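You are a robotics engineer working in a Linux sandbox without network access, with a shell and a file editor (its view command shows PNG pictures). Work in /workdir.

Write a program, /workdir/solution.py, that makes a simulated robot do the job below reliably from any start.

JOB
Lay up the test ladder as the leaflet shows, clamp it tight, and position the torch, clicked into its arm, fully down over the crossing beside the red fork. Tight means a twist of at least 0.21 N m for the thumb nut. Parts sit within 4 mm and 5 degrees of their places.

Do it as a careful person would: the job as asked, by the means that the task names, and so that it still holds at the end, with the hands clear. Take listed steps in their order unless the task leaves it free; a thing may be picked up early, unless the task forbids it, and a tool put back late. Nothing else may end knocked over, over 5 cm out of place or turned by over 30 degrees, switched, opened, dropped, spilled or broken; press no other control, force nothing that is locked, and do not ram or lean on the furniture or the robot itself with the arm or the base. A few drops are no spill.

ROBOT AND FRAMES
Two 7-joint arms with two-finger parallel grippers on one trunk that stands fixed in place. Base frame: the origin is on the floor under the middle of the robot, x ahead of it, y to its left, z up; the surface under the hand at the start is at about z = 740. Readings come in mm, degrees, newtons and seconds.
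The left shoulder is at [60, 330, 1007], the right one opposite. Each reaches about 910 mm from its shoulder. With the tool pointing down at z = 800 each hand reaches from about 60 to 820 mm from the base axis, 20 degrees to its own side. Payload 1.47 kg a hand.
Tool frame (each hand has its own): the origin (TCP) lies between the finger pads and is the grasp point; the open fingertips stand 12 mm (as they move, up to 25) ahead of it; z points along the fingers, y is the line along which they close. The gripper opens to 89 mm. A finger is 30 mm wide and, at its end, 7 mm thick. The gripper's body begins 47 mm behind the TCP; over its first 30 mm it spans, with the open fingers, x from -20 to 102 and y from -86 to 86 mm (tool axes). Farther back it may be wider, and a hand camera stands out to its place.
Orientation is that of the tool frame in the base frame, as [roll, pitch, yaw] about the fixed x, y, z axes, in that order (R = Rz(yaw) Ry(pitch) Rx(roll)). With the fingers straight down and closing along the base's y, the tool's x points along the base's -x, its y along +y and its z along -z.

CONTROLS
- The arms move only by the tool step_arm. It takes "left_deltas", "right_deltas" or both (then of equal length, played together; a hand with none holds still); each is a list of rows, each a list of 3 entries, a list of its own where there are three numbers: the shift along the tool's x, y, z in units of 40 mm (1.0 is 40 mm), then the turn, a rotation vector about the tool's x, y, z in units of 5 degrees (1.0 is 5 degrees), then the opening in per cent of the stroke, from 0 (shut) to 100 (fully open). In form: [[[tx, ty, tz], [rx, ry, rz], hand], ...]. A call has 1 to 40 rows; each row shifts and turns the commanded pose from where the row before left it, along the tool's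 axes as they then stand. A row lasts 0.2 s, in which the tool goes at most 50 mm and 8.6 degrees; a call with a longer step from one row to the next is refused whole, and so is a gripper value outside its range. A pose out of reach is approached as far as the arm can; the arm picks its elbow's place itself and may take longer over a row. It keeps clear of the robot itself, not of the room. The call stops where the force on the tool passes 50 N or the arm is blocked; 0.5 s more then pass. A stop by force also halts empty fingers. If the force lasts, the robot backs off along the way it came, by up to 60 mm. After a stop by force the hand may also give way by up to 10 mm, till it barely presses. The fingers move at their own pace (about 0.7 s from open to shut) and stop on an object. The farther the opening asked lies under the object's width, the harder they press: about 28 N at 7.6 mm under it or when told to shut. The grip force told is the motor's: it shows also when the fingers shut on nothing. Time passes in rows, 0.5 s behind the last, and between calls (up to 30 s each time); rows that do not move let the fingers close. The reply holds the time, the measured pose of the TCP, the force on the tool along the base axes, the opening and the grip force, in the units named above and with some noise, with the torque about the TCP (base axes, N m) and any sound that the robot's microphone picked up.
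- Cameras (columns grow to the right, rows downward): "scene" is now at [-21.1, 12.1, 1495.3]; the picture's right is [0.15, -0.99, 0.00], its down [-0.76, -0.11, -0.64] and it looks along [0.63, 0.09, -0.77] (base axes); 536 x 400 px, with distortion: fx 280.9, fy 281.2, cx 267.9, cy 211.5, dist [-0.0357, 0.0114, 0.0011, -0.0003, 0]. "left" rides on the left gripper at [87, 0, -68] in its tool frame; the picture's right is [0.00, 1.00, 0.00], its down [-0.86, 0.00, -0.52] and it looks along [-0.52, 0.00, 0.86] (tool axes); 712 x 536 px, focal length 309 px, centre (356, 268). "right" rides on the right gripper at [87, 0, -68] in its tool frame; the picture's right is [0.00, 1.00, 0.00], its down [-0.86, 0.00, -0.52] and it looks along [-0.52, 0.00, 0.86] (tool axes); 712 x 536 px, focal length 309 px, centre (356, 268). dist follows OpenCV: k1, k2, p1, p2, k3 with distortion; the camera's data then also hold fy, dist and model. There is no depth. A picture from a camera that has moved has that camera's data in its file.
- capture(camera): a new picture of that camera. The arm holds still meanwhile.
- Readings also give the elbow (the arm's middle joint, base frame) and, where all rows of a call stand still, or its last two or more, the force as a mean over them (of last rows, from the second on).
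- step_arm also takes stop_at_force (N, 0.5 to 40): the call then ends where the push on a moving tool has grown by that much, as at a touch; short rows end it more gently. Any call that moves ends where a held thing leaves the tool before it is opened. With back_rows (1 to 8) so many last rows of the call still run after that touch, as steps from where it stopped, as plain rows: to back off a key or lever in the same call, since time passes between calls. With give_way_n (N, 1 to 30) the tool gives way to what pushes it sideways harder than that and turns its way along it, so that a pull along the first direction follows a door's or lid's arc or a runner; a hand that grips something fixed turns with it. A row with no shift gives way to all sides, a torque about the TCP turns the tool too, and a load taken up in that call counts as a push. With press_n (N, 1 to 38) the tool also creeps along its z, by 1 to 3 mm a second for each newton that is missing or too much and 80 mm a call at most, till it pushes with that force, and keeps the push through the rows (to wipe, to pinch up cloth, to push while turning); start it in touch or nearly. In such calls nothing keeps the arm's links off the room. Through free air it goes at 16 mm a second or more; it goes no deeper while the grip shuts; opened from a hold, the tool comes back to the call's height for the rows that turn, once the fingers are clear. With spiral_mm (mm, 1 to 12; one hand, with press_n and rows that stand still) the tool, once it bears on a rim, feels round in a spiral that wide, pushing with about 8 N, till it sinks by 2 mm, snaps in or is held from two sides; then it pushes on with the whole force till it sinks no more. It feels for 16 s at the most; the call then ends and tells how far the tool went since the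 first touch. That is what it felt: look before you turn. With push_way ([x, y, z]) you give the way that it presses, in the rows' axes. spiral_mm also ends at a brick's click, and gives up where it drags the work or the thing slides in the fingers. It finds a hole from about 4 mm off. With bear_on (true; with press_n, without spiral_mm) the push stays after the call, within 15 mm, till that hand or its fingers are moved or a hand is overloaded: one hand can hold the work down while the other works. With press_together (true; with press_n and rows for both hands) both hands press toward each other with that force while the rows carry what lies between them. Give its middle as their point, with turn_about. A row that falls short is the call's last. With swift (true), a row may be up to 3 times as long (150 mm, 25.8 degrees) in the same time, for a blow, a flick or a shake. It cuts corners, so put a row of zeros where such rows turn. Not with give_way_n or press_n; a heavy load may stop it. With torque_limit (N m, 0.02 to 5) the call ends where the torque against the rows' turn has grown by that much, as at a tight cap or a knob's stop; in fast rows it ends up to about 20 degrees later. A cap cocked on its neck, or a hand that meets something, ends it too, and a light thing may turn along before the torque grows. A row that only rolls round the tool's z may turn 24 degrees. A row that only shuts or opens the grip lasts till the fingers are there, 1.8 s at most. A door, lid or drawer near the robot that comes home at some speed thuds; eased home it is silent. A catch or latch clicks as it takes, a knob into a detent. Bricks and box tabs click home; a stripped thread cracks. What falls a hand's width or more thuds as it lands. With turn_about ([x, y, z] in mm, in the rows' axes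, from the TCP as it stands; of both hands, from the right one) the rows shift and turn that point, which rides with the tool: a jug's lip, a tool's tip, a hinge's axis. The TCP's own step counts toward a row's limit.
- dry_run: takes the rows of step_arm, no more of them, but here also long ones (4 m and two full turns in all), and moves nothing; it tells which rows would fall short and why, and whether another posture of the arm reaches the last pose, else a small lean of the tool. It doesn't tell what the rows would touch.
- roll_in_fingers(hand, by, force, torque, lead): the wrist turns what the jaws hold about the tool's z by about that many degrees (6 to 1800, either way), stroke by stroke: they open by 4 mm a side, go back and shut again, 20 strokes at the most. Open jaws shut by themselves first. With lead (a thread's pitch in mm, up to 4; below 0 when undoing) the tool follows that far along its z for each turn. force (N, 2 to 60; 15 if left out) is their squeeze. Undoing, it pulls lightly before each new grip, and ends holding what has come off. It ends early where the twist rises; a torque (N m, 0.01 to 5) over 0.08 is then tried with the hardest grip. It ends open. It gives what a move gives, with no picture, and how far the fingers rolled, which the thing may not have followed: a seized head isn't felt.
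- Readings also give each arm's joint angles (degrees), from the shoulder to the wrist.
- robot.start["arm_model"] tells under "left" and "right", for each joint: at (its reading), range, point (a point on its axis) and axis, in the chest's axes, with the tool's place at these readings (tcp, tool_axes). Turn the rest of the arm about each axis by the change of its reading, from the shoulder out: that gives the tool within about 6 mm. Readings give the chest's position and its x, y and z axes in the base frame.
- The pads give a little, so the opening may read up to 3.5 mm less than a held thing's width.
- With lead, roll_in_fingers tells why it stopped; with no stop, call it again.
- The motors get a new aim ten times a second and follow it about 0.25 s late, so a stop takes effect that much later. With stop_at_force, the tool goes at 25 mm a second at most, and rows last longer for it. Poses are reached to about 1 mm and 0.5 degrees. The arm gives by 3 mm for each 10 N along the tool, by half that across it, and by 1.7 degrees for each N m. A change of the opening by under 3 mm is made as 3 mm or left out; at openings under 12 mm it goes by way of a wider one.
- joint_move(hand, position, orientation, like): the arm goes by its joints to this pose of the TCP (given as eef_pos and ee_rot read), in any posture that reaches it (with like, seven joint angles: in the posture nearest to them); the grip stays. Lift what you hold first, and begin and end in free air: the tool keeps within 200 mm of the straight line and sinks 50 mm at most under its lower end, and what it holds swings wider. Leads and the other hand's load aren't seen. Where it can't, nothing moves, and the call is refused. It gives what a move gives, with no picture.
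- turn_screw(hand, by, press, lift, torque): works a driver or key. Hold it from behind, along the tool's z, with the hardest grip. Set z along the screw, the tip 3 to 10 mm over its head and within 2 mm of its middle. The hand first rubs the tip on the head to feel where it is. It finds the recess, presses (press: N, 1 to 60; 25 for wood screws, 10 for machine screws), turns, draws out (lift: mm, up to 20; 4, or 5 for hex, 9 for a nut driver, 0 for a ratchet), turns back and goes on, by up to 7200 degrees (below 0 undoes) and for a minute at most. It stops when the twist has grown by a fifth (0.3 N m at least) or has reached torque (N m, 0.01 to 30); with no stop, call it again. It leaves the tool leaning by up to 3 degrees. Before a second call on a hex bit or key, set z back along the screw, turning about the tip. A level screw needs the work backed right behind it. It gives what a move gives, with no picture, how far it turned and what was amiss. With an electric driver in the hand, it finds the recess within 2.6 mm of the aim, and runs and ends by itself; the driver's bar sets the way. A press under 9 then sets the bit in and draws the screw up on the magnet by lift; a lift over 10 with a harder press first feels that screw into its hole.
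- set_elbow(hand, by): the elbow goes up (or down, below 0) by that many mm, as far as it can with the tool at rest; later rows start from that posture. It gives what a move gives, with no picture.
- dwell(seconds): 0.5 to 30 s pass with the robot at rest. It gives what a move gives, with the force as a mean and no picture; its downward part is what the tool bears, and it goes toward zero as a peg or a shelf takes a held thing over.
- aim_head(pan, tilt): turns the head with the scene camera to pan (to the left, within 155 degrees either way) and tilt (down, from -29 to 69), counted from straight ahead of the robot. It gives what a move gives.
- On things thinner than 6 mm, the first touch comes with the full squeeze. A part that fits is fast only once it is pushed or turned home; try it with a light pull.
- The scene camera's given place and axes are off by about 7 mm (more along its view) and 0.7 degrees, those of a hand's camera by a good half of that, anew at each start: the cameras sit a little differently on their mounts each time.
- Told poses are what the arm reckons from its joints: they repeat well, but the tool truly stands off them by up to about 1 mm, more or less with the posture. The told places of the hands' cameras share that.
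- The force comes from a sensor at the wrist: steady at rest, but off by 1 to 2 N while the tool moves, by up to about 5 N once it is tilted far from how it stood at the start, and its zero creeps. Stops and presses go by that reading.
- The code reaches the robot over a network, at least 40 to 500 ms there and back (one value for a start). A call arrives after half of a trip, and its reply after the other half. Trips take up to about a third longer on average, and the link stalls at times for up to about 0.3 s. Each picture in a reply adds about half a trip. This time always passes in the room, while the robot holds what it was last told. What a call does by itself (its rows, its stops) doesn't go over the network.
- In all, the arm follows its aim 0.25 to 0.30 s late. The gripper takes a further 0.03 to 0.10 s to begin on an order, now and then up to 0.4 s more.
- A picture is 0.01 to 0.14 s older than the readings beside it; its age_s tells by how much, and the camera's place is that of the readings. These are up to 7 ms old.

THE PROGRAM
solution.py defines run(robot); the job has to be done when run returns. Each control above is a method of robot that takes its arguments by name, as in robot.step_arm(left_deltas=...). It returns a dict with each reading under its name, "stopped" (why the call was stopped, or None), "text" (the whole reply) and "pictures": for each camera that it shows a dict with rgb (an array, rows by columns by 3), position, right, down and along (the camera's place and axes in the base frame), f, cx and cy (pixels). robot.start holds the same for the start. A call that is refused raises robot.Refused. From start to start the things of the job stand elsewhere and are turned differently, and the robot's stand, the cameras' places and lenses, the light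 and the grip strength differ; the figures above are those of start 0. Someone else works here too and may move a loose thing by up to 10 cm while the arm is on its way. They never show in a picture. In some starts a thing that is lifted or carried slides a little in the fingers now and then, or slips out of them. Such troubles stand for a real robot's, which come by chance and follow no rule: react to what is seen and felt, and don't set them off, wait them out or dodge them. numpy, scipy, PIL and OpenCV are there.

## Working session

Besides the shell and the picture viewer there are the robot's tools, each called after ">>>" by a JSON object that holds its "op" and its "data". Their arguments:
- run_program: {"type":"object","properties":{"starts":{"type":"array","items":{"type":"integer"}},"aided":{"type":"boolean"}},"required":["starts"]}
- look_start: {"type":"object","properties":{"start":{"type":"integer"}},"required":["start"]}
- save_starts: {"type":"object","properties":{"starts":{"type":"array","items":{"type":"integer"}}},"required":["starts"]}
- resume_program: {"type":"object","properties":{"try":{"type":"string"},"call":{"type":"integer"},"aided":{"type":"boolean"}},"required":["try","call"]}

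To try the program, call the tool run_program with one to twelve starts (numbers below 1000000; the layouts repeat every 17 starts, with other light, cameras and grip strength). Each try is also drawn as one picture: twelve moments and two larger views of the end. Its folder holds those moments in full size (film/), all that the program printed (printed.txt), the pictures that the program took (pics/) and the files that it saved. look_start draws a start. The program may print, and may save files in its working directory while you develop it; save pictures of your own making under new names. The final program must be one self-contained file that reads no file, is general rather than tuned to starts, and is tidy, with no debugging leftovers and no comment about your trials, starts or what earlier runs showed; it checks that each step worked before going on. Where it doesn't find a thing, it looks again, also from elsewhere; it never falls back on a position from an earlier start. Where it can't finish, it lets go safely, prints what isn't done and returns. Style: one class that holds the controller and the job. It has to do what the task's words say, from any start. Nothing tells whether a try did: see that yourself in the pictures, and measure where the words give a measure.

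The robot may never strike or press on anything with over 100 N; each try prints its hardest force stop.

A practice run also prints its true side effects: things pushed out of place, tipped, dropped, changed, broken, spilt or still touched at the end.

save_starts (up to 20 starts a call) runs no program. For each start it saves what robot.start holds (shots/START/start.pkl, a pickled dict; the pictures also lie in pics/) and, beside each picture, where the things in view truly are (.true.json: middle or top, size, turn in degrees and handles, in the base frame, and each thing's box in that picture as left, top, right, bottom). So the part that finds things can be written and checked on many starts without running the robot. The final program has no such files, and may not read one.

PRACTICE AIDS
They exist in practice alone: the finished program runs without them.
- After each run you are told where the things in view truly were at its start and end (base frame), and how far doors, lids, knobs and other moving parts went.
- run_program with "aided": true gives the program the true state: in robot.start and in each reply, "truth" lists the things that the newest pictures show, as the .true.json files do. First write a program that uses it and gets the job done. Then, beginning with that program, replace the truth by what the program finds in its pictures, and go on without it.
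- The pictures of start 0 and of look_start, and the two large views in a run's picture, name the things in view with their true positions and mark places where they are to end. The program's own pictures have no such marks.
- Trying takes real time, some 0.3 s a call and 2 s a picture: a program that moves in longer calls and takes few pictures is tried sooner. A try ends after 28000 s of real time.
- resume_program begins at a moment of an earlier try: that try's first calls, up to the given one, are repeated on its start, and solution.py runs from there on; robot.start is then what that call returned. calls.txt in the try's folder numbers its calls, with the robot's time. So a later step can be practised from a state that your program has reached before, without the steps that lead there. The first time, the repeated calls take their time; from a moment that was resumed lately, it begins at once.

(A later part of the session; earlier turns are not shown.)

```bash
cd /workdir; sh build.sh; cat src/a1_head.py src/a2_kinds.py src/a3_grips.py
```

```text
"""Lay up the test ladder in its jig, clamp it, and set the torch over the marked crossing.

Lengths are in mm, angles in degrees, poses are 4x4 matrices. Unless a name says otherwise they
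are in the jig frame: its origin lies under the middle of the two outer pin holes, x points from
the inner forks to the outer ones, and z is the height over the floor.

The hand cameras are first calibrated on the jig. Parts are found by colour and measured by fitting
their outlines to several pictures; grasps and paths are chosen against a solid model of the bench.
"""
from itertools import chain, islice, product, zip_longest
from types import SimpleNamespace as Record

import cv2
import numpy as np
from scipy.optimize import differential_evolution, least_squares
from scipy.spatial import cKDTree
from scipy.spatial.transform import Rotation

X, Y, Z = np.eye(3)
HANDS = ("left", "right")
STROKE = 88.9
CAMERA, CAMERA_AXES = np.array([87.0, 0.0, -68.0]), np.array([[0, 1, 0], [-0.86, 0, -0.52], [-0.52, 0, 0.86]])
BENCH, SLATS, PLATE = 740.0, 752.0, 760.0
BENCH_X, BENCH_Y = (-209.0, 430.0), (-700.0, 690.0)
FENCE = 800.0
ARC_CENTRE = -471.2
FORK_ANGLES = (16.5, 11.0, 5.5, 0.0, -5.5, -11.0, -16.5)
RED_FORK = -11.0
MAST = np.array([60.0, -260.0])
HOLDER = np.array([140.5, -149.5])
RING_WIDTH, RING_UP, TORCH_UP, CARRIAGE_TRAVEL = 38.0, 903.0, 901.0, 40.0
THREAD_PITCH, THREAD_LENGTH, NUT_TORQUE = 1.25, 7.5, 0.3
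TOLERANCE = 4.0
MOST_STEPS, MOST_SETBACKS = 150, 25
GREEN, GREY, BLUE, RED, DARK, STEEL, OTHER = range(7)
USUAL_SHADES = {GREEN: (4.8, -0.28, -0.2), GREY: (5.13, -0.13, -0.11)}
CELL, HOVER, SOUND = 4.0, 45.0, 20.0
NEIGHBOURS = np.array([[(0, 0), (6, 0), (-6, 0), (0, 6), (0, -6)]])


# ---------------------------------------------------------------- poses and solids

def unit(vectors):
    return vectors / np.maximum(np.linalg.norm(vectors, axis=-1, keepdims=True), 1e-9)


def dot(first, second):
    return np.sum(first * second, axis=-1)


def ramp(values, zero, one):
    return np.clip((values - zero) / (one - zero), 0, 1)


def angle_between(first, second):
    return np.degrees(np.arccos(np.clip(dot(unit(first), unit(second)), -1, 1)))


def shift(x, y, z):
    pose = np.eye(4)
    pose[:3, 3] = x, y, z
    return pose


def turn(axis, angle=1.0):
    pose = np.eye(4)
    pose[:3, :3] = Rotation.from_rotvec(np.asarray(axis, float) * angle, degrees=True).as_matrix()
    return pose


def swing(first, second):
    """The smallest turn that takes one direction to another."""
    across = np.cross(first, second)
    if np.linalg.norm(across) < 1e-6:
        across = np.cross(first, [0.6, 0.64, 0.48])
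    return turn(unit(across), angle_between(first, second))


def turn_vector(pose):
    return Rotation.from_matrix(pose[..., :3, :3]).as_rotvec(degrees=True)


def apply(pose, points):
    return points @ pose[:3, :3].T + pose[:3, 3]


def on_arc(angle, radius, height):
    """The frame at this place on the jig's arcs, with x pointing outward."""
    return shift(ARC_CENTRE, 0, height) @ turn(Z, angle) @ shift(radius, 0, 0)


def taper(first, second, tint=OTHER):
    """The solid between two level rectangles, each given as (xs, ys, z)."""
    corners = [(x, y, z) for xs, ys, z in (first, second) for x in xs for y in ys]
    normals = unit(np.array([X, Y, Z, Y + Z, Y - Z]))
    return Record(corners=np.array(corners, float), normals=normals, tint=tint)


def block(xs, ys, zs, tint=OTHER):
    return taper((xs, ys, zs[0]), (xs, ys, zs[1]), tint)


def rod(radius, zs, tint=OTHER):
    """A cylinder about the z axis, or a cone if two radii are given."""
    angles = np.linspace(0, 2 * np.pi, 24, endpoint=False)
    corners = [(r * np.cos(a), r * np.sin(a), z) for r, z in zip(np.broadcast_to(radius, 2), zs) for a in angles]
    return Record(corners=np.array(corners), normals=unit(np.array([X, Y, Z, X + Y, X - Y])), tint=tint)


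def placed(pose, solids):
    return [Record(corners=apply(pose, s.corners), normals=s.normals @ pose[:3, :3].T, tint=s.tint) for s in solids]


def bent(radius, half_angle, count, make):
    """Solids along an arc that passes the origin along z and bulges toward x."""
    step = 2 * half_angle / count
    half = radius * np.tan(np.radians(step / 2))
    return [solid for k in range(count) for solid in
            placed(along_arc(radius, step * (k + 0.5) - half_angle), [make((-half, half))])]


def along_arc(radius, angle):
    return shift(-radius, 0, 0) @ turn(Y, -angle) @ shift(radius, 0, 0)


def skin(solids, spacing):
    """Points all over these solids."""
    points = []
    for solid in solids:
        if len(solid.corners) == 8:
            grid = solid.corners.reshape(2, 2, 2, 3)
        else:
            grid = solid.corners.reshape(2, -1, 3)[:, ::3]
        for axis in range(3 if grid.ndim == 4 else 1):
            first, last = np.take(grid, 0, axis), np.take(grid, 1, axis)
            count = int(np.ceil(np.linalg.norm(last - first, axis=-1).max() / spacing)) + 1
            grid = np.linspace(first, last, count, axis=axis)
        outer = np.ones(grid.shape[:-1], bool)
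        if grid.ndim == 4:
            outer[1:-1, 1:-1, 1:-1] = False
        points.append(grid[outer])
    return np.concatenate(points)


def bundle(solids):
    """Solids as arrays: each is the space between five pairs of planes."""
    spans = [solid.corners @ solid.normals.T for solid in solids]
    return Record(normals=np.array([solid.normals for solid in solids]),
                  near=np.array([span.min(0) for span in spans]), far=np.array([span.max(0) for span in spans]),
                  low=np.array([solid.corners.min(0) for solid in solids]),
                  high=np.array([solid.corners.max(0) for solid in solids]))


def clearance(points, world, enough=15.0):
    """The least distance from these points to the bundled solids, as far as it is under `enough`."""
    close = np.flatnonzero(np.all((world.low < points.max(0) + enough) & (world.high > points.min(0) - enough), 1))
    if not len(close):
        return enough
    points = points[points[:, 2] < world.high[close, 2].max() + enough]
    pairs = np.ones((len(points), len(close)), bool)
    for axis in range(3):
        pairs &= points[:, axis, None] > world.low[close, axis] - enough
        pairs &= points[:, axis, None] < world.high[close, axis] + enough
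    point, solid = np.nonzero(pairs)
    solid = close[solid]
    along = np.einsum("ij,ikj->ik", points[point], world.normals[solid])
    return np.maximum(along - world.far[solid], world.near[solid] - along).max(1).min(initial=enough)


def hit_depths(origin, rays, solid):
    """How far along each ray the solid begins; infinite for a miss."""
    spans, rates = solid.normals @ (solid.corners - origin).T, solid.normals @ rays.T
    rates[np.abs(rates) < 1e-9] = 1e-9
    first, second = spans.min(1, keepdims=True) / rates, spans.max(1, keepdims=True) / rates
    enter, leave = np.minimum(first, second).max(0), np.maximum(first, second).min(0)
    return np.where((enter < leave) & (enter > 0), enter, np.inf)


# ---------------------------------------------------------------- what things look like

def fingertip(gap):
    """How far the fingertips stand ahead of the TCP."""
    return np.sqrt(55.0 ** 2 - (gap / 2 - 9) ** 2) - 29.6


def finger_solids(gap):
    tip, inner = fingertip(gap), gap / 2
    return [solid for side in (0, 180) for solid in placed(turn(Z, side), [
        block((-15, 15), (inner, inner + 7), (tip - 7.5, tip)),
        block((-15, 15), (inner, inner + 13.7), (tip - 41, tip - 7.5))])]


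def linkage_solids(gap):
    tip, inner = fingertip(gap), gap / 2
    knee_y, knee_z = 56 + 0.39 * gap, tip - 61 - 0.25 * gap
    return [solid for side in (0, 180) for solid in placed(turn(Z, side), [
        taper(((-15, 15), (inner + 2, inner + 17), tip - 40), ((-15, 15), (inner + 2, knee_y), knee_z)),
        taper(((-10, 10), (40, knee_y), knee_z), ((-10, 10), (40, 58), -92))])]


HAND_BODY = [taper(((-25, 25), (-58, 58), -44), ((-42, 42), (-54, 54), -150)),
             block((-43, 43), (-58, 58), (-190, -150)), block((-60, -30), (-22, 22), (-122, -78)),
             block((72, 118), (-21, 21), (-103, -58)), block((35, 80), (-9, 9), (-132, -82))]
PLATE_SOLID = block((-139.3, 91), (-210, 210), (BENCH, PLATE), GREY)
RAIL_SOLID = block((120.5, 161), (-179.5, 205.3), (BENCH, 757.7), BLUE)
HOLES = [on_arc(angle, radius, PLATE) for angle in (13.75, -13.75) for radius in (485, 425)]
STUDS = [on_arc(angle, 455, 0) for angle in (21, -21)]


def ground_height(xs, ys):
    heights = np.full(np.shape(xs), BENCH)
    for solid in (PLATE_SOLID, RAIL_SOLID):
        low, high = solid.corners.min(0), solid.corners.max(0)
        heights = np.where((xs > low[0]) & (xs < high[0]) & (ys > low[1]) & (ys < high[1]), high[2], heights)
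    return heights


def fixture_solids():
    """Everything on the bench that stays where it is."""
    solids = [block(BENCH_X, BENCH_Y, (BENCH - 40, BENCH), GREEN), PLATE_SOLID, RAIL_SOLID,
              block((15, 105), (-310, -210), (BENCH, PLATE), GREY),
              block((-139, -119), (-94, 96), (BENCH, PLATE + 0.1), DARK)]
    for angle, (radius, flip) in product(FORK_ANGLES, ((522, 0), (388, 180))):
        tint = RED if (angle, radius) == (RED_FORK, 522) else DARK
        solids += placed(on_arc(angle, radius, PLATE) @ turn(Z, flip), [
            block((0, 12), (5, 10.5), (0, 26), tint), block((0, 12), (-10.5, -5), (0, 26), tint),
            block((12, 17.5), (-10.5, 10.5), (0, 26), tint)])
    for side in (1, -1):
        for radius in (513.2, 396.8):
            solids += placed(on_arc(13.75 * side, radius, PLATE), [block((-5.2, 5.2), (-7, 7), (0, 14), DARK)])
        for radius in (500, 410):
            solids += placed(on_arc(20.2 * side, radius, PLATE), [block((-8, 8), (0, 10 * side), (0, 14), DARK)])
        for x in (77, -125):
            solids += placed(shift(x, 196 * side, PLATE), [rod(9, (0, 7), STEEL)])
    for stud in STUDS:
        solids += placed(stud, [rod(10, (PLATE, 782), DARK), rod(4, (782, 805), STEEL)])
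    for y in (-15, -71):
        solids += placed(shift(140, y, 0), [rod(3, (758, 768), STEEL)])
    solids += placed(shift(*HOLDER, 0), [rod(17, (756, 840), DARK)])
    solids += [block((x - 8, x + 8), (224, 425), (BENCH, SLATS), DARK) for x in (-132.5, -2.5, 127.5)]
    solids += [block((-184, 86), (y - 8, y + 8), (BENCH, SLATS), DARK) for y in (-367.5, -447.5)]
    return solids + placed(shift(*MAST, 0), [rod(35, (PLATE, 766), DARK), rod(26, (766, 787), RED)])


def ring_pose(angle, slide, sunk=0.0):
    """The top of the torch ring: the mast is swung clockwise, the boom drawn out and the carriage lowered by this much."""
    return shift(*MAST, 0) @ turn(Z, -angle) @ shift(-103 - slide, -38, RING_UP - sunk)


def stand_setting(point):
    """The angle and slide that bring the ring over a point."""
    x, y = point[:2] - MAST
    reach = np.sqrt(x * x + y * y - 38 ** 2)
    return np.array([np.degrees(np.arctan2(y, -x) + np.arctan2(38, reach)), reach - 103])


def stand_solids(angle, slide, sunk=0.0):
    """The mast with its carriage, boom and ring."""
    solids = [block((-14, 14), (-14, 14), (787, 946), STEEL), block((-18, 18), (-18, 18), (820, 828), DARK),
              block((-17, 17), (-17, 17), (946, 951), DARK)]
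    solids += placed(shift(0, -38, -sunk), [block((-20, 20), (-15, 57), (868, 914), RED), rod(11, (914, 950), DARK)])
    solids += placed(shift(-slide, -38, -sunk), [block((-86, 126), (-10, 10), (881, 901), STEEL),
                                                 block((126, 132), (-13, 13), (878, 904), DARK)])
    solids += placed(shift(-103 - slide, -38, -sunk), [rod(RING_WIDTH / 2, (879, 903), DARK)])
    return placed(shift(*MAST, 0) @ turn(Z, -angle), solids)


def leaflet_solids(pose, half_width=210):
    """The leaflet on its stand, from the middle of its lower edge."""
    return placed(pose @ turn(Y, 30), [block((0, 60), (-half_width, half_width), (-10, 305))])


def first_of(findings):
    return next(filter(None, findings), None)


def other_hand(hand):
    return HANDS[hand == "left"]


LOOKING_TURNS = [(turn(Z, toward) @ turn(Y, lean) @ turn(Z, yaw - toward) @ turn(Y, 180))[:3, :3]
                 for lean, toward in [(0, 0), *product((18, 36), range(0, 360, 45))] for yaw in range(0, 360, 20)]
SEARCH_PLACES = ((330, -330, 0), (560, -100, 35), (100, -560, -35))
SURVEY_PLACES = ((-150, 0, 750), (-30, 400, 750), (170, 330, 750), (170, 80, 750), (170, -170, 750), (160, -370, 750),
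                 (-90, -380, 750), (*HOLDER, 905))
HOME_SETTING, SPARE_SETTINGS = np.array([1.0, 4.0]), np.array([(2.0, 90.0), (45.0, 50.0), (85.0, 50.0)])
LADDER_PLACES = ((-35, 95, 775), (-35, -95, 775))
FURTHER_PLACES = [(x, y, 750) for y in (90, -70, 250, -240, 410, -400, 570, -560) for x in (-120, 30, 200)]


# ---------------------------------------------------------------- the loose parts

LYING = turn(X, 90)
ON_BACK = shift(-9, 0, 0) @ LYING @ turn(Z, -90)


def make_kind(name, colour, solids, half, shown=None, bend=1e5, sunk=-np.inf, grain=2.5, **traits):
    """A kind of part. Its z axis runs along it, `half` each way, and `shown` are the solids that have its colour.

    What is below `sunk` may stand in a hole.
    """
    points = skin(solids, 4)
    return Record(name=name, colour=colour, solids=solids, half=half, shown=shown or solids, bend=bend, grain=grain,
                  points=points, body=points[points[:, 2] > sunk], **traits)


def along(kind, distance):
    return along_arc(kind.bend, np.degrees(distance / kind.bend))


def spine(kind, distances):
    angles = np.asarray(distances) / kind.bend
    return kind.bend * np.column_stack([np.cos(angles) - 1, 0 * angles, np.sin(angles)])


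def make_bar(name, colour, radius):
    return make_kind(name, colour, bent(radius, 20, 10, lambda zs: rod(7, zs)), radius * np.radians(20), bend=radius,
                     grain=5, headings=range(0, 360, 3), likely=[LYING, ON_BACK])


def tipped(angle, height, count):
    """Poses over the origin, with the axis this far from upright toward all sides."""
    return [shift(0, 0, height) @ turn(Z, 360 * k / count) @ turn(Y, angle) for k in range(count)]


PIN = make_kind("pin", "brass", [rod((4, 5), (-23, -20)), rod(5, (-20, -7)), rod(7, (-7, 15)), rod((7, 4), (15, 23))], 23,
                sunk=-6, grain=2,
                likely=tipped(0, 23, 1) + tipped(0, 7, 1) + tipped(90, 7, 8) + tipped(49, 18, 6) + tipped(180, 23, 1))
NUT = make_kind("nut", "brass", [rod(8.5, (-8.5, -3.5)), rod(14.2, (-3.5, 8.5))], 8.5,
                likely=tipped(0, 8.5, 1) + tipped(180, 8.5, 1) + tipped(50, 13, 5) + tipped(90, 14, 6) + tipped(130, 13, 5))
RUNG = make_kind("rung", "silver", [rod(4, (-77.5, 77.5))], 77.5, grain=2, headings=range(0, 180, 3), likely=[LYING])
LONG_BAR, SHORT_BAR = make_bar("long bar", "rust", 500), make_bar("short bar", "dark", 410)
STRAP = make_kind("strap", "blue", bent(455, 21, 10, lambda zs: block((-11.5, 11.5), (-5, 5), zs)) + [
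    solid for angle in (21, -21) for solid in placed(along_arc(455, angle) @ turn(X, 90), [rod(11.5, (-5, 5))])],
    178, bend=455, grain=4, headings=range(0, 360, 3), likely=[LYING, ON_BACK])
TORCH_GRIP = [rod(14.5, (6, 63)), rod((14.5, 11), (63, 68)), rod(7, (68, 75.5))]
TORCH = make_kind("torch", "red", [rod(1, (-75.5, -65)), rod((8.5, 10), (-65, -58)), rod(10, (-58, 2)), rod(16.5, (2, 6)),
                                   *TORCH_GRIP], 75.5, TORCH_GRIP, sunk=5, headings=range(0, 360, 10),
                  likely=[LYING, turn(Z, 180) @ LYING])
RING = make_kind("ring", "black", [rod(RING_WIDTH / 2, (-24, 0))], 12)
LEAFLET = make_kind("leaflet", "plate", placed(turn(Y, 30), [block((-2, 60), (-228, 228), (0, 305))]), 0,
                    placed(turn(Y, 30), [block((0, 1), (y, y + 140), (0, 90)) for y in (-210, -70, 70)]), grain=6)
STOCK = ((TORCH, 1), (STRAP, 1), (LONG_BAR, 1), (SHORT_BAR, 1), (RUNG, 7), (NUT, 2), (PIN, 4))
BENT = (LONG_BAR, SHORT_BAR, STRAP)
IN_HOLDER = shift(*HOLDER, 836.5)


def style(side, leans, depths, places, rolls=(0,), edges=(0,), cost=0.0):
    """Grips that come from one side of a part: 0 is its top end, 90 across it. The first value in each list is the best.

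    They lean away from that side, overreach the point held by a depth, hold that point at a place along the part,
    are rolled about the part, and have it toward an edge of the fingers.
    """
    for lean, depth, place, roll, edge, flip in product(leans, depths, places, rolls, edges, (0, 180)):
        sine, cosine = abs(np.sin(np.radians(lean))), np.cos(np.radians(lean))
        inset = min(15.0, depth / (2 * sine + 1e-6)) + edge
        behind = (depth - inset * sine) / cosine
        if abs(15 - inset) < 13.4 and behind > 1.2:
            yield Record(turn=turn(Z, roll) @ turn(Y, 180 + side + lean), flip=turn(Z, flip), place=place,
                         across=np.copysign(1, lean) * (15 - inset), behind=behind,
                         cost=cost + 0.15 * abs(lean) + 2 * max(0, depths[0] - depth) + 0.2 * abs(place - places[0])
                         + 0.8 * abs((roll + 45) % 90 - 45) + 0.8 * abs(edge))


def equip(kind, width, gaps, lift, drops, symmetries, rests, *styles, leeway=2.5):
    """Give a kind of part what is needed to handle it.

    It is `width` wide between the fingers, which come at it open by one of `gaps`. It is free of any seat after
    a rise of `lift`, and may be let go one of `drops` over its own; it has entered that if it
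    bears within `leeway` over its goal. `rests` are the ways it can be set down.
    """
    grips, body = list(chain(*styles)), bundle(HAND_BODY)
    tools = np.array([along(kind, grip.place) @ grip.turn @ shift(grip.across, 0, grip.behind - fingertip(width)) @ grip.flip
                      for grip in grips])
    fitting = [clearance(apply(np.linalg.inv(tool), kind.points), body) > 5 for tool in tools]
    vars(kind).update(width=width, gaps=gaps, lift=lift, drops=drops, symmetries=np.array(symmetries), rests=rests, leeway=leeway,
                      grips=tools[fitting], grip_costs=np.array([grip.cost for grip in grips])[fitting])


def both_ways(*values):
    return [0, *values, *(-value for value in values)]


def flat_rests(height, count):
    return [shift(0, 0, height) @ turn(Z, 30 * k) @ LYING for k in range(count)]


SPINS = [turn(Z, angle) for angle in (*range(0, 360, 15), 5, -5, 10, -10)]
FLIPS = [np.eye(4), turn(X, 180)]
equip(PIN, 14, (26, 20), 20, (0, 4, 7), SPINS, tipped(0, 23, 1) + tipped(90, 7, 8),
      style(0, (0, 12, 24, 36, 48), (10, 5.5), (7,), edges=both_ways(8)),
      style(90, (0, -14, -28, -36, -45, -54, -62, 20, 36, 54), (6.8, 4.5), (5, 9, 1)))
equip(NUT, 28.8, (42, 35), 16, (0,), SPINS, tipped(0, 8.5, 1) + tipped(90, 15.5, 8),
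      style(0, (0, 8, 16, 26), (6, 3.5), (2.5,), edges=both_ways(9)), style(0, (36, 45, 54, 62), (10.5, 6), (2.5,), edges=both_ways(3.5)),
      style(180, (0, 20, 36, 48, 56, 62), (8,), (0,), edges=(0, 2, 3.5)), style(90, both_ways(12, 25), (8, 4), (2.5,), edges=both_ways(9)))
equip(RUNG, 8, (22, 15), 16, (0, 3, 6), [flip @ spin for flip in FLIPS for spin in SPINS], flat_rests(4, 6),
      style(90, (0, 15, 28, 40), (7, 3.8, 2.3), both_ways(20, 40, 58)))
BAR_ROLLS = [90 + roll for roll in both_ways(8, 13, 20, 28)]
for bar in (LONG_BAR, SHORT_BAR):
    equip(bar, 14.5, (28, 20), 34, (0, 3, 6), FLIPS, flat_rests(7, 12), style(90, (0,), (6, 9, 4.5, 3.5), (0,), BAR_ROLLS),
          style(90, (12, -12), (6, 9), (0,), BAR_ROLLS, cost=8), style(90, (24, -24), (9,), (0,), BAR_ROLLS, cost=15),
          style(90, (0,), (6, 9), (12, -12), BAR_ROLLS, cost=25))
equip(STRAP, 23, (36, 30), 27, (0, 3, 6), FLIPS, flat_rests(5, 12),
      style(90, both_ways(12, 24), (4.5, 2.5), (0,), (90,)), style(90, both_ways(12), (4.5,), (24, -24), (90,), cost=15))
equip(TORCH, 28.5, (44, 37), 86, (0,), SPINS, tipped(92, 14.5, 12),
      style(0, (0, 10, 20, 30), (16,), (46,)), style(90, (0, -20, -36, -45, -54, 20), (12,), (28, 42)), leeway=12)

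CROSSING = on_arc(RED_FORK, 500, 0)[:3, 3]
LAYERS = ((PIN, [hole @ shift(0, 0, 7) for hole in HOLES]),
          (LONG_BAR, [on_arc(0, 500, 767) @ LYING]), (SHORT_BAR, [on_arc(0, 410, 767) @ LYING]),
          (RUNG, [on_arc(angle, 455, 778) @ turn(Z, 90) @ LYING for angle in FORK_ANGLES]),
          (STRAP, [on_arc(0, 455, 787) @ LYING]), (NUT, [stud @ shift(0, 0, 800.5) for stud in STUDS]))


def raised(height, pose):
    return shift(0, 0, height) @ pose


def squared(kind, pose):
    """The same place of a round part, spun so that its x axis is as upright as it can be."""
    if kind.bend < 1e5:
        return pose
    return pose @ turn(Z, np.degrees(np.arctan2(pose[2, 1], pose[2, 0])))


def misplacement(kind, pose, goal):
    """How far the ends and the middle of a part lie from where they would be at the goal."""
    points = spine(kind, np.array([-1, 0, 1]) * max(kind.half, 23))
    return min(np.linalg.norm(apply(pose, points) - apply(goal @ flip, points), axis=1).max()
               for flip in FLIPS[:1 if kind.colour in ("brass", "red") else 2])


def seat_near(kind, pose, within):
    """The seat in which a part at this pose lies, and its exact place there: a nut may be higher up on its stud."""
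    for other, seats in LAYERS:
        for seat in seats if other is kind else ():
            place = raised(np.clip(pose[2, 3] - seat[2, 3], 0, THREAD_LENGTH * (kind is NUT)), seat)
            if misplacement(kind, pose, place) < within:
                return seat, place
    return None, None


def tidy_poses(kind, pose):
    """Poses near this one in which such a part rests squarely, each with the ways in which it may still be adjusted."""
    x, y = pose[:2, 3]
    place = seat_near(kind, pose, 7)[1]
    if place is not None:
        return [(place, (1.5, 1.5, 1.5, 0.1, 0.1, 0.1))]
    sideways, level = (9, 9, 0.1, 0.1, 0.1, 0.1), (9, 0.1, 9, 0.1, 9, 0.1)
    if kind.colour == "brass":
        return [(shift(x, y, ground_height(x, y)) @ rest, sideways) for rest in kind.likely[:2]]
    if kind is TORCH:
        upright = IN_HOLDER if pose[2, 3] < 850 else shift(*pose[:3, 3])
        return [(upright, (3, 3, 3, 0.1, 0.1, 0.1))] if misplacement(kind, pose, upright) < 20 else []
    flat = turn(Z, np.degrees(np.arctan2(pose[0, 2], -pose[1, 2]))) @ LYING
    poses = [shift(x, y, height + kind.rests[0][2, 3]) @ flat @ roll for height in (BENCH, SLATS) for roll in (np.eye(4), turn(Z, 180))]
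    return [(tidy, level) for tidy in poses[::2 if kind is RUNG else 1] if misplacement(kind, pose, tidy) < 5]


def towing_poses(part):
    """Tool poses that hold a bent part anywhere along it."""
    kind = part.kind
    square = kind.grips[(kind.grip_costs < SOUND) & (abs(kind.grips[:, 2, 0]) > 0.999)]
    return np.concatenate([part.pose @ flip @ along(kind, place) @ square
                           for flip, place in product(FLIPS, np.linspace(18 - kind.half, kind.half - 18, 13))])


def pressing_poses(part):
    """Tool poses that put the tip of the shut fingers on top of a part."""
    points, top = apply(part.pose, part.kind.points), part.pose[:3, 3].copy()
    top[2] = points[np.linalg.norm((points - top)[:, :2], axis=1) < 10, 2].max()
    return np.array([shift(*top) @ turn(Z, yaw) @ turn(Y, 180 + lean) @ shift(edge, 0, -fingertip(0))
                     for yaw in range(0, 360, 15)
                     for lean, edge in ((0, 0), (0, 11), (0, -11), (20, 15), (-20, -15), (40, 15), (-40, -15))])


def in_ring(torch):
    return torch.pose[2, 2] > 0.98 and torch.pose[2, 3] > TORCH_UP - CARRIAGE_TRAVEL - 8


def over_ladder(points):
    """Whether any of these points lies where the ladder is built."""
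    radii, angles = np.hypot(points[:, 0] - ARC_CENTRE, points[:, 1]), np.arctan2(points[:, 1], points[:, 0] - ARC_CENTRE)
    return bool(np.any((radii > 374) & (radii < 536) & (np.abs(angles) < np.radians(24.5))))
```

```bash
cd /workdir; cat src/g_plan.py src/i_job.py
```

```text
    # ------------------------------------------------------------ planning

    def taboo(self, hand, tools):
        """What these tool poses cost for being like ones that have failed."""
        failed = sum((np.einsum("...ij,ij", tools[..., :3, :3], tool[:3, :3]) > 2.9)
                     & (np.linalg.norm(tools[..., :3, 3] - tool[:3, 3], axis=-1) < 15)
                     for failed_hand, tool in self.failures if failed_hand == hand)
        return np.where(failed > 2, np.inf, 30.0 * failed)

    def lift(self, kind, pose):
        """How far a part at this pose has to go straight up before it is free."""
        points = apply(pose, kind.points)
        seated = kind is NUT or over_ladder(points) or clearance(points, bundle(self.fixtures + self.stand)) < -4
        return kind.lift if seated else 8.0

    def stances(self, hand, kind, grips, pose, drops=(0,)):
        """For each grip, the tool's poses on a part at this pose, and what they cost before clearances are counted."""
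        lift = self.lift(kind, pose)
        poses = np.concatenate([raised(drop, squared(kind, pose)) @ kind.symmetries for drop in drops])
        tools = poses[None] @ grips[:, None]
        tilts = angle_between(tools[..., :3, 2], -Z)
        lowest = (tools[..., 2, :3] @ self.hand_corners(kind.gaps[-1]).T).min(-1) + tools[..., 2, 3]
        usable = (tilts < 68) & (lowest > BENCH - 0.6)
        arm = self.posture(hand, np.array([tools[usable], raised(lift, tools[usable]), tools[usable] @ shift(0, 0, -HOVER)]))
        strain = arm.strain.max(0)
        costs = np.full(tilts.shape, np.inf)
        costs[usable] = np.where(strain < 0.96, 30 * strain + 0.02 * abs(arm.roll[0] - self.wrist_angle(hand)), np.inf)
        costs += 0.2 * tilts + 0.6 * np.maximum(0, tilts - 45) + 1.5 * np.repeat(drops, len(kind.symmetries))
        return Record(hand=hand, kind=kind, tools=tools, costs=costs + self.taboo(hand, tools), lift=lift)

    def roomiest(self, stances, grip, world, placing):
        """The cheapest tool pose for this grip once clearances are counted, with the opening to use there; or None."""
        hand, kind, costs, best = stances.hand, stances.kind, stances.costs[grip], None
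        gaps = (kind.width + 10, kind.width + 4.2) if placing and kind is not TORCH else kind.gaps
        for k in np.argsort(costs)[:28]:
            if costs[k] >= (best.cost - 1 if best else np.inf):
                break
            tool = stances.tools[grip, k]
            lifted = np.array([raised(height, tool) for height in np.linspace(1.5, stances.lift, 3)])
            backed = raised(1.5, tool @ np.array([shift(0, 0, -back) for back in (0, 12, 28, HOVER)]))
            if not self.clear(hand, lifted, self.hand_points(kind.width), world, 0.7):
                continue
            for gap, extra, needed in zip(gaps, (0, 5), (1.0, -1.6 if placing else 1.0)):
                if self.clear(hand, backed, self.hand_points(gap), world, needed):
                    ease = clearance(apply(raised(5, tool), self.hand_points(gap)), world, 5)
                    cost = costs[k] + extra + 3 * (5 - ease)
                    if not best or cost < best.cost:
                        best = Record(cost=cost, tool=tool, gap=gap, lift=stances.lift)
                    if ease > 3.5:
                        break
        return best

    def plan(self, part, goal, final, hands=None, own=None):
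        """The best hand and grip to bring a part to the goal in one go, or None. It may have grips of its `own`."""
        kind, world, options, best = part.kind, self.world(part), [], None
        grips, grip_costs = (own or kind).grips, (own or kind).grip_costs
        for hand in hands or self.hands:
            picks = self.stances(hand, kind, grips, part.pose)
            puts = self.stances(hand, kind, grips, goal, kind.drops if final or kind in BENT else (0,))
            extra = grip_costs + 8 * (hand in self.parked)
            bounds = extra + picks.costs.min(1) + puts.costs.min(1)
            options += [(bound, extra[k], k, picks, puts) for k, bound in enumerate(bounds) if bound < np.inf]
        for bound, extra, k, picks, puts in sorted(options, key=lambda option: option[0]):
            if best and bound > best.cost - 8:
                break
            pick = self.roomiest(picks, k, world, False)
            put = pick and self.roomiest(puts, k, world, True)
            if put and (not best or extra + pick.cost + put.cost < best.cost):
                best = Record(cost=extra + pick.cost + put.cost, part=part, goal=goal, final=final, hand=picks.hand,
                              held=np.linalg.inv(grips[k]), pick=pick, put=put, own=own)
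        return best

    def grip_cost(self, part, count=None):
        """The cost of the handiest grip on a part, if so many are tried; infinite if none has room."""
        kind, world = part.kind, self.world(part)
        options = [(cost, k, picks) for picks in (self.stances(hand, kind, kind.grips, part.pose) for hand in self.hands)
                   for k, cost in enumerate(kind.grip_costs + picks.costs.min(1))]
        options = sorted(options, key=lambda option: option[0])[:count]
        return next((cost for cost, k, picks in options if self.roomiest(picks, k, world, False)), np.inf)

    def can_take(self, part):
        return self.grip_cost(part) < np.inf

    def waiting_places(self, part):
        """Free places on bench or slats for a part, with their costs: open to above, in easy reach, away from the edge."""
        kind = part.kind
        world = bundle(self.fixtures[1:] + self.stand + stand_solids(*HOME_SETTING) + self.leaflet + self.loose_solids(part))
        grid = np.array([*product(range(-172, 300, 16), range(-620, 621, 20), [BENCH]),
                         *product([-4], range(250, 405, 8), [SLATS])])
        tall = world.high[:, 2] > 830
        outside = np.maximum(np.maximum(world.low[tall] - grid[:, None], grid[:, None] - world.high[tall]), 0)[..., :2]
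        costs = 0.4 * np.maximum(0, 130 - np.linalg.norm(outside, axis=2).min(1)) + 0.3 * np.maximum(0, -140 - grid[:, 0])
        costs += 0.02 * np.linalg.norm(grid - part.pose[:3, 3], axis=1)
        hands = self.nearest_hands(part.pose[:3, 3])
        for hand in hands[:1 if kind in BENT and np.linalg.norm(self.shoulder(hands[0])[:2]) < 680 else 2]:
            reach = np.linalg.norm((grid - self.shoulder(hand))[:, :2], axis=1)
            costs += 0.1 * np.maximum(0, reach - 620) + 0.3 * np.maximum(0, 340 - reach)
        places = [(-40, IN_HOLDER)] * (kind is TORCH)
        for rest in kind.rests:
            shape, found, steady = apply(rest, kind.points[::5]), [], kind is NUT and rest[2, 2] > 0.9
            extra = 0.05 * angle_between(rest[:3, 2], part.pose[:3, 2]) + 60 * (kind.rests[0][2, 2] - rest[2, 2] > 0.5)
            for k in np.argsort(costs):
                racked = grid[k, 2] == SLATS and kind in BENT and abs(rest[0, 2]) > 0.99
                points = shape + grid[k] + 18 * Z * racked
                if points[:, 0].min() > BENCH_X[0] + (20 if steady else 40) and np.abs(points[:, 1]).max() < 640 \
                        and all(np.linalg.norm(grid[k] - place) > 90 for place in found) \
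                        and not over_ladder(points) and clearance(points, world, 18) > 17:
                    found.append(grid[k])
                    places.append((costs[k] + extra, shift(*grid[k]) @ rest))
                    if len(found) == (6 if rest[2, 2] > 0.9 else 2):
                        break
        return sorted((place for place in places if misplacement(kind, part.pose, place[1]) > 15), key=lambda place: place[0])

    def plan_aside(self, part, goals=(), own=None):
        """A way to set a part down so that it can go on to one of the goals, if any are given; or None.

        A nut that is merely turned nearer to upright counts as well.
        """
        if not (own or self.can_take(part)):
            return None
        origin, plans = part.pose, []
        for cost, place in self.waiting_places(part):
            if len(plans) == 2 or (plans and cost > plans[0].cost - 30):
                break
            plan = self.plan(part, place, False, own=own)
            if plan:
                part.pose = place
                onward = first_of(self.plan(part, goal, True) for goal in goals)
                part.pose, righted = origin, part.kind is NUT and place[2, 2] > origin[2, 2] + 0.25
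                plan.cost += cost + (onward.cost if onward else 40)
                plans += [plan] * bool(onward or righted or not goals)
        return min(plans, key=lambda plan: plan.cost, default=None)

    def free_seats(self, kind):
        """Where parts of this kind still have to be put, the places farthest to the robot's side first."""
        middle = np.mean([self.shoulder(hand)[1] for hand in self.hands])
        seats = [raised(THREAD_LENGTH * (kind is NUT), seat) for other, seats in LAYERS if other is kind
                 for seat in seats if not any(part.seat is seat for part in self.parts)]
        return sorted(seats, key=lambda seat: -abs(seat[1, 3] - middle))

    def plan_seating(self, parts, seats):
        """A way to bring one of these parts straight to one of the seats, or None."""
        for seat in seats:
            plans = []
            for part in sorted(parts, key=lambda part: np.linalg.norm(part.pose[:3, 3] - seat[:3, 3])):
                others = self.loose_solids(part, *(other for other in self.parts if other.seat is not None))
                if not others or clearance(apply(seat, part.kind.points), bundle(others)) > 2:
                    plans += filter(None, [self.plan(part, seat, True)])
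                if plans and plans[-1].cost < 45:
                    break
            if plans:
                return min(plans, key=lambda plan: plan.cost)
        return None

    def astray(self, kind):
        """The parts that lie in the ladder's way while those of this kind are laid, the topmost first."""
        due = [other.name for other, _ in LAYERS]
        due = due[:due.index(kind.name) + 1]
        return sorted((part for part in self.parts if (part.seat is None or part.kind.name not in due)
                       and over_ladder(apply(part.pose, part.kind.points))), key=lambda part: -part.pose[2, 3])

    def next_plan(self, kind, astray, loose):
        """The next move of a part that is astray, or else of a loose one of this kind, toward its seat; or None."""
        seats = self.free_seats(kind)
        for parts, goals in ((astray, []), (loose, seats[:2])):
            plan = self.plan_seating([part for part in parts if part.kind is kind and self.can_take(part)], seats)
            plan = plan or first_of(self.plan_aside(part, goals) for part in parts)
            if plan:
                return plan
        return None

    def improvise(self, part, hands):
        """Makeshift grips, or None: off the middle of a bent part, or by the fingers' very corners on a pin or nut."""
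        kind, world, lift = part.kind, self.world(part), self.lift(part.kind, part.pose)
        if kind in BENT:
            places, sound = np.array([26, -26, 40, -40]), kind.grip_costs < SOUND
            return Record(grips=np.concatenate([along(kind, place) @ kind.grips[sound] for place in places]),
                          grip_costs=np.add.outer(abs(places), kind.grip_costs[sound]).ravel())
        base, points = squared(kind, part.pose), self.hand_points(kind.gaps[-1])
        low, high = np.unique(max(kind.solids, key=lambda solid: solid.corners[:, 0].max()).corners[:, 2])

        def grip(place, spin, lean, across, behind):
            return shift(0, 0, place) @ turn(Z, spin) @ turn(Y, lean) @ shift(across, 0, behind - fingertip(kind.width))

        def shortfall(values):
            tool, (place, _, _, across, behind) = base @ grip(*values), values
            if angle_between(tool[:3, 2], -Z) > 66:
                return 99.0
            poses = np.array([raised(lift, tool), *(tool @ shift(0, 0, -back) for back in (0, 20, HOVER))])
            strain, hand = min((self.posture(hand, poses).strain.max() + min(1, self.taboo(hand, tool) / 70), hand)
                               for hand in hands)
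            hold = min(15 - abs(across), behind, place - low + 1, high - place + 1)
            return 30 * max(0, strain - 0.9) - min(hold - 0.7, *self.rooms(hand, poses, points, world, 5))

        bounds, chance = np.array([(low, high), (0, 360), (0, 360), (-13, 13), (1.5, 8)]), np.random.default_rng(0)
        trials = chance.uniform(*bounds.T, (9000, 5))
        trials[:, 3:] = np.column_stack([chance.choice((-12, 0, 12), len(trials)), np.full(len(trials), 3)])
        trials = np.array(sorted(trials, key=shortfall)[:45]) + chance.normal(size=(45, 5)) * (0, 0, 0, 0.4, 0.4)
        best = min((differential_evolution(shortfall, bounds, init=group, maxiter=40, tol=0, polish=False, seed=0)
                    for group in (trials[:15], trials[15::2], trials[16::2])), key=lambda result: result.fun)
        return Record(grips=grip(*best.x)[None], grip_costs=np.zeros(1)) if best.fun < -1.05 else None

    def plan_pluck(self, part):
        """A way to get a part that no usual grip can take out into the open, or None."""
        own = not self.can_take(part) and self.improvise(part, self.hands)
        return self.plan_aside(part, own=own) if own else None

    def nudges(self, part, anywhere):
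        """Shifts along which a part can slide, to where it is easier to grip or else `anywhere`; the best first."""
        origin, world, present, found = part.pose, self.world(part), self.grip_cost(part, 16), []
        points = apply(raised(3, origin), part.kind.points)
        room = min(clearance(points, world), 0.5) - 1
        outward = unit(origin[:3, 3] - self.shoulder(self.nearest_hands(origin[:3, 3])[0]))
        for distance, heading in product((25, 45, 70, 95, 125), range(0, 360, 30)):
            way = turn(Z, heading)[:3, 0]
            x, y, _ = origin[:3, 3] + distance * way
            if x > BENCH_X[0] + 45 and abs(y) < 600 and ground_height(x, y) > points[:, 2].min() - 18 \
                    and all(cost > 0.1 * distance for cost, _ in found) \
                    and all(clearance(points + gone * way, world) > room for gone in range(5, distance + 1, 5)):
                part.pose = shift(*distance * way) @ origin
                cost, part.pose = abs(way @ origin[:3, 2]) + 0.3 * way @ outward if anywhere else self.grip_cost(part, 16), origin
                found += [(cost + 0.1 * distance, distance * way)] * bool(cost < present - 10)
        return [way for _, way in sorted(found, key=lambda option: option[0])]

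    def plan_nudge(self, part, gripping, anywhere=False):
        """A way to slide a part, held anywhere along it or else pressed on its top with the shut fingers; or None."""
        kind, world, options = part.kind, self.world(part), []
        if gripping and kind not in BENT:
            return None
        gap, tools = (kind.gaps[-1], towing_poses(part)) if gripping else (0, pressing_poses(part))
        fingers = self.hand_points(gap)
        for hand in self.hands:
            strain = self.posture(hand, tools).strain
            costs = (30 * strain + 0.5 * angle_between(tools[:, :3, 2], -Z) + self.taboo(hand, tools)
                     + 0.05 * np.linalg.norm(tools[:, :3, 3] - part.pose[:3, 3], axis=1))
            for k in np.flatnonzero((strain < 0.9) & (costs < 70)):
                backed = raised(1.5, tools[k]) @ [shift(0, 0, -back) for back in (0, 20, HOVER)]
                room = min(self.rooms(hand, backed, fingers, world, 5))
                options += [(costs[k] - 3 * room, hand, tools[k])] * bool(room > 1.5)
        for way in self.nudges(part, anywhere) if options else ():
            for _, hand, tool in sorted(options, key=lambda option: option[0]):
                poses = raised(1.5, self.path(hand, tool, [shift(*way) @ tool], 5.0))
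                if self.posture(hand, poses).strain.max() < 0.96 and self.clear(hand, poses, fingers, world, 1.5):
                    return Record(part=part, hand=hand, tool=tool, gap=gap, way=way)
        return None

    # ------------------------------------------------------------ the job

    def take_stock(self):
        """Find the jig, calibrate the cameras on it, and find the stand and the parts."""
        for hand in HANDS:
            self.raise_elbow(hand)
        self.find_jig()
        views = self.survey(SURVEY_PLACES, self.calibrate_hands())
        self.measure_ring(views)
        self.find_leaflet(views)
        self.detect(views)
        self.begun = True

    def advance(self, kind):
        """Make one move toward seating the parts of this kind. What lies in the ladder's way goes first."""
        astray = self.astray(kind)
        loose = [part for part in self.parts if part.kind is kind and part.seat is None and (kind is PIN or not astray)]
        if astray or loose:
            self.work_on(astray or loose, lambda: self.next_plan(kind, astray, loose))
        else:
            self.search_bench(kind)

    def torch(self):
        return next((part for part in self.parts if part.kind is TORCH), None)

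    def torch_is_set(self):
        """Whether the torch was heard to click and is seen fully down over the crossing."""
        torch = self.torch()
        if not (torch and self.clicked):
            return False
        offset = torch.pose[:3, 3] - (*CROSSING[:2], TORCH_UP - CARRIAGE_TRAVEL)
        return np.linalg.norm(offset[:2]) < 2 and offset[2] < 3

    def mount_torch(self):
        """Make one move toward setting the torch."""
        torch, setting = self.torch(), stand_setting(CROSSING)
        if not torch:
            return self.search_bench(TORCH)
        if in_ring(torch):
            self.note_stand(stand_setting(torch.pose[:3, 3]), TORCH_UP - torch.pose[2, 3])
            return self.drag(setting, torch)
        self.clicked = False
        self.set_stand(setting)
        goal = ring_pose(*self.setting, self.sunk)
        self.work_on([torch], lambda: self.plan(torch, goal, True) or self.plan_aside(torch, [goal]))

    def slack_nuts(self):
        return [part for part in self.parts if part.kind is NUT and not any(part.seat is seat for seat in self.tight)]

    def undone(self):
        """What the job still needs, in words."""
        needs = [f"{len(self.free_seats(kind))} x {kind.name} not in place" for kind, _ in LAYERS if self.free_seats(kind)]
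        return needs + ["nuts not tight"] * (len(self.tight) < 2) + ["torch not set"] * (not self.torch_is_set())

    def step(self):
        """Do the next thing that the job needs."""
        kind = next((kind for kind, _ in LAYERS if self.free_seats(kind)), None)
        if not self.begun:
            self.take_stock()
        elif self.load:
            self.put_back()
        elif self.clues:
            self.search_near()
        elif (kind or self.slack_nuts()) and self.ring_offset(HOME_SETTING) > 20:
            self.set_stand(HOME_SETTING, 10)
        elif kind in (STRAP, NUT) and self.inspected is not kind:
            self.inspect()
            self.inspected = kind
        elif kind:
            self.advance(kind)
        elif self.slack_nuts():
            self.tighten(self.slack_nuts()[0])
        else:
            self.mount_torch()

    def attempt(self, action, *arguments):
        """Do something, and get over it if it fails."""
        try:
            action(*arguments)
        except (RuntimeError, self.robot.Refused) as trouble:
            print("Setback:", trouble)
            self.aims = {hand: self.told_pose(hand) for hand in HANDS}
            self.patience -= 1

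    def run(self):
        for _ in range(MOST_STEPS):
            if self.undone() and self.patience > 0:
                self.attempt(self.step)
        for _ in range(3):
            if self.load:
                self.attempt(self.put_back)
        for hand in HANDS:
            self.attempt(self.park, hand)
        print("Not done: " + "; ".join(self.undone()) if self.undone() else "The job is done.")


def run(robot):
    LadderJob(robot).run()
```

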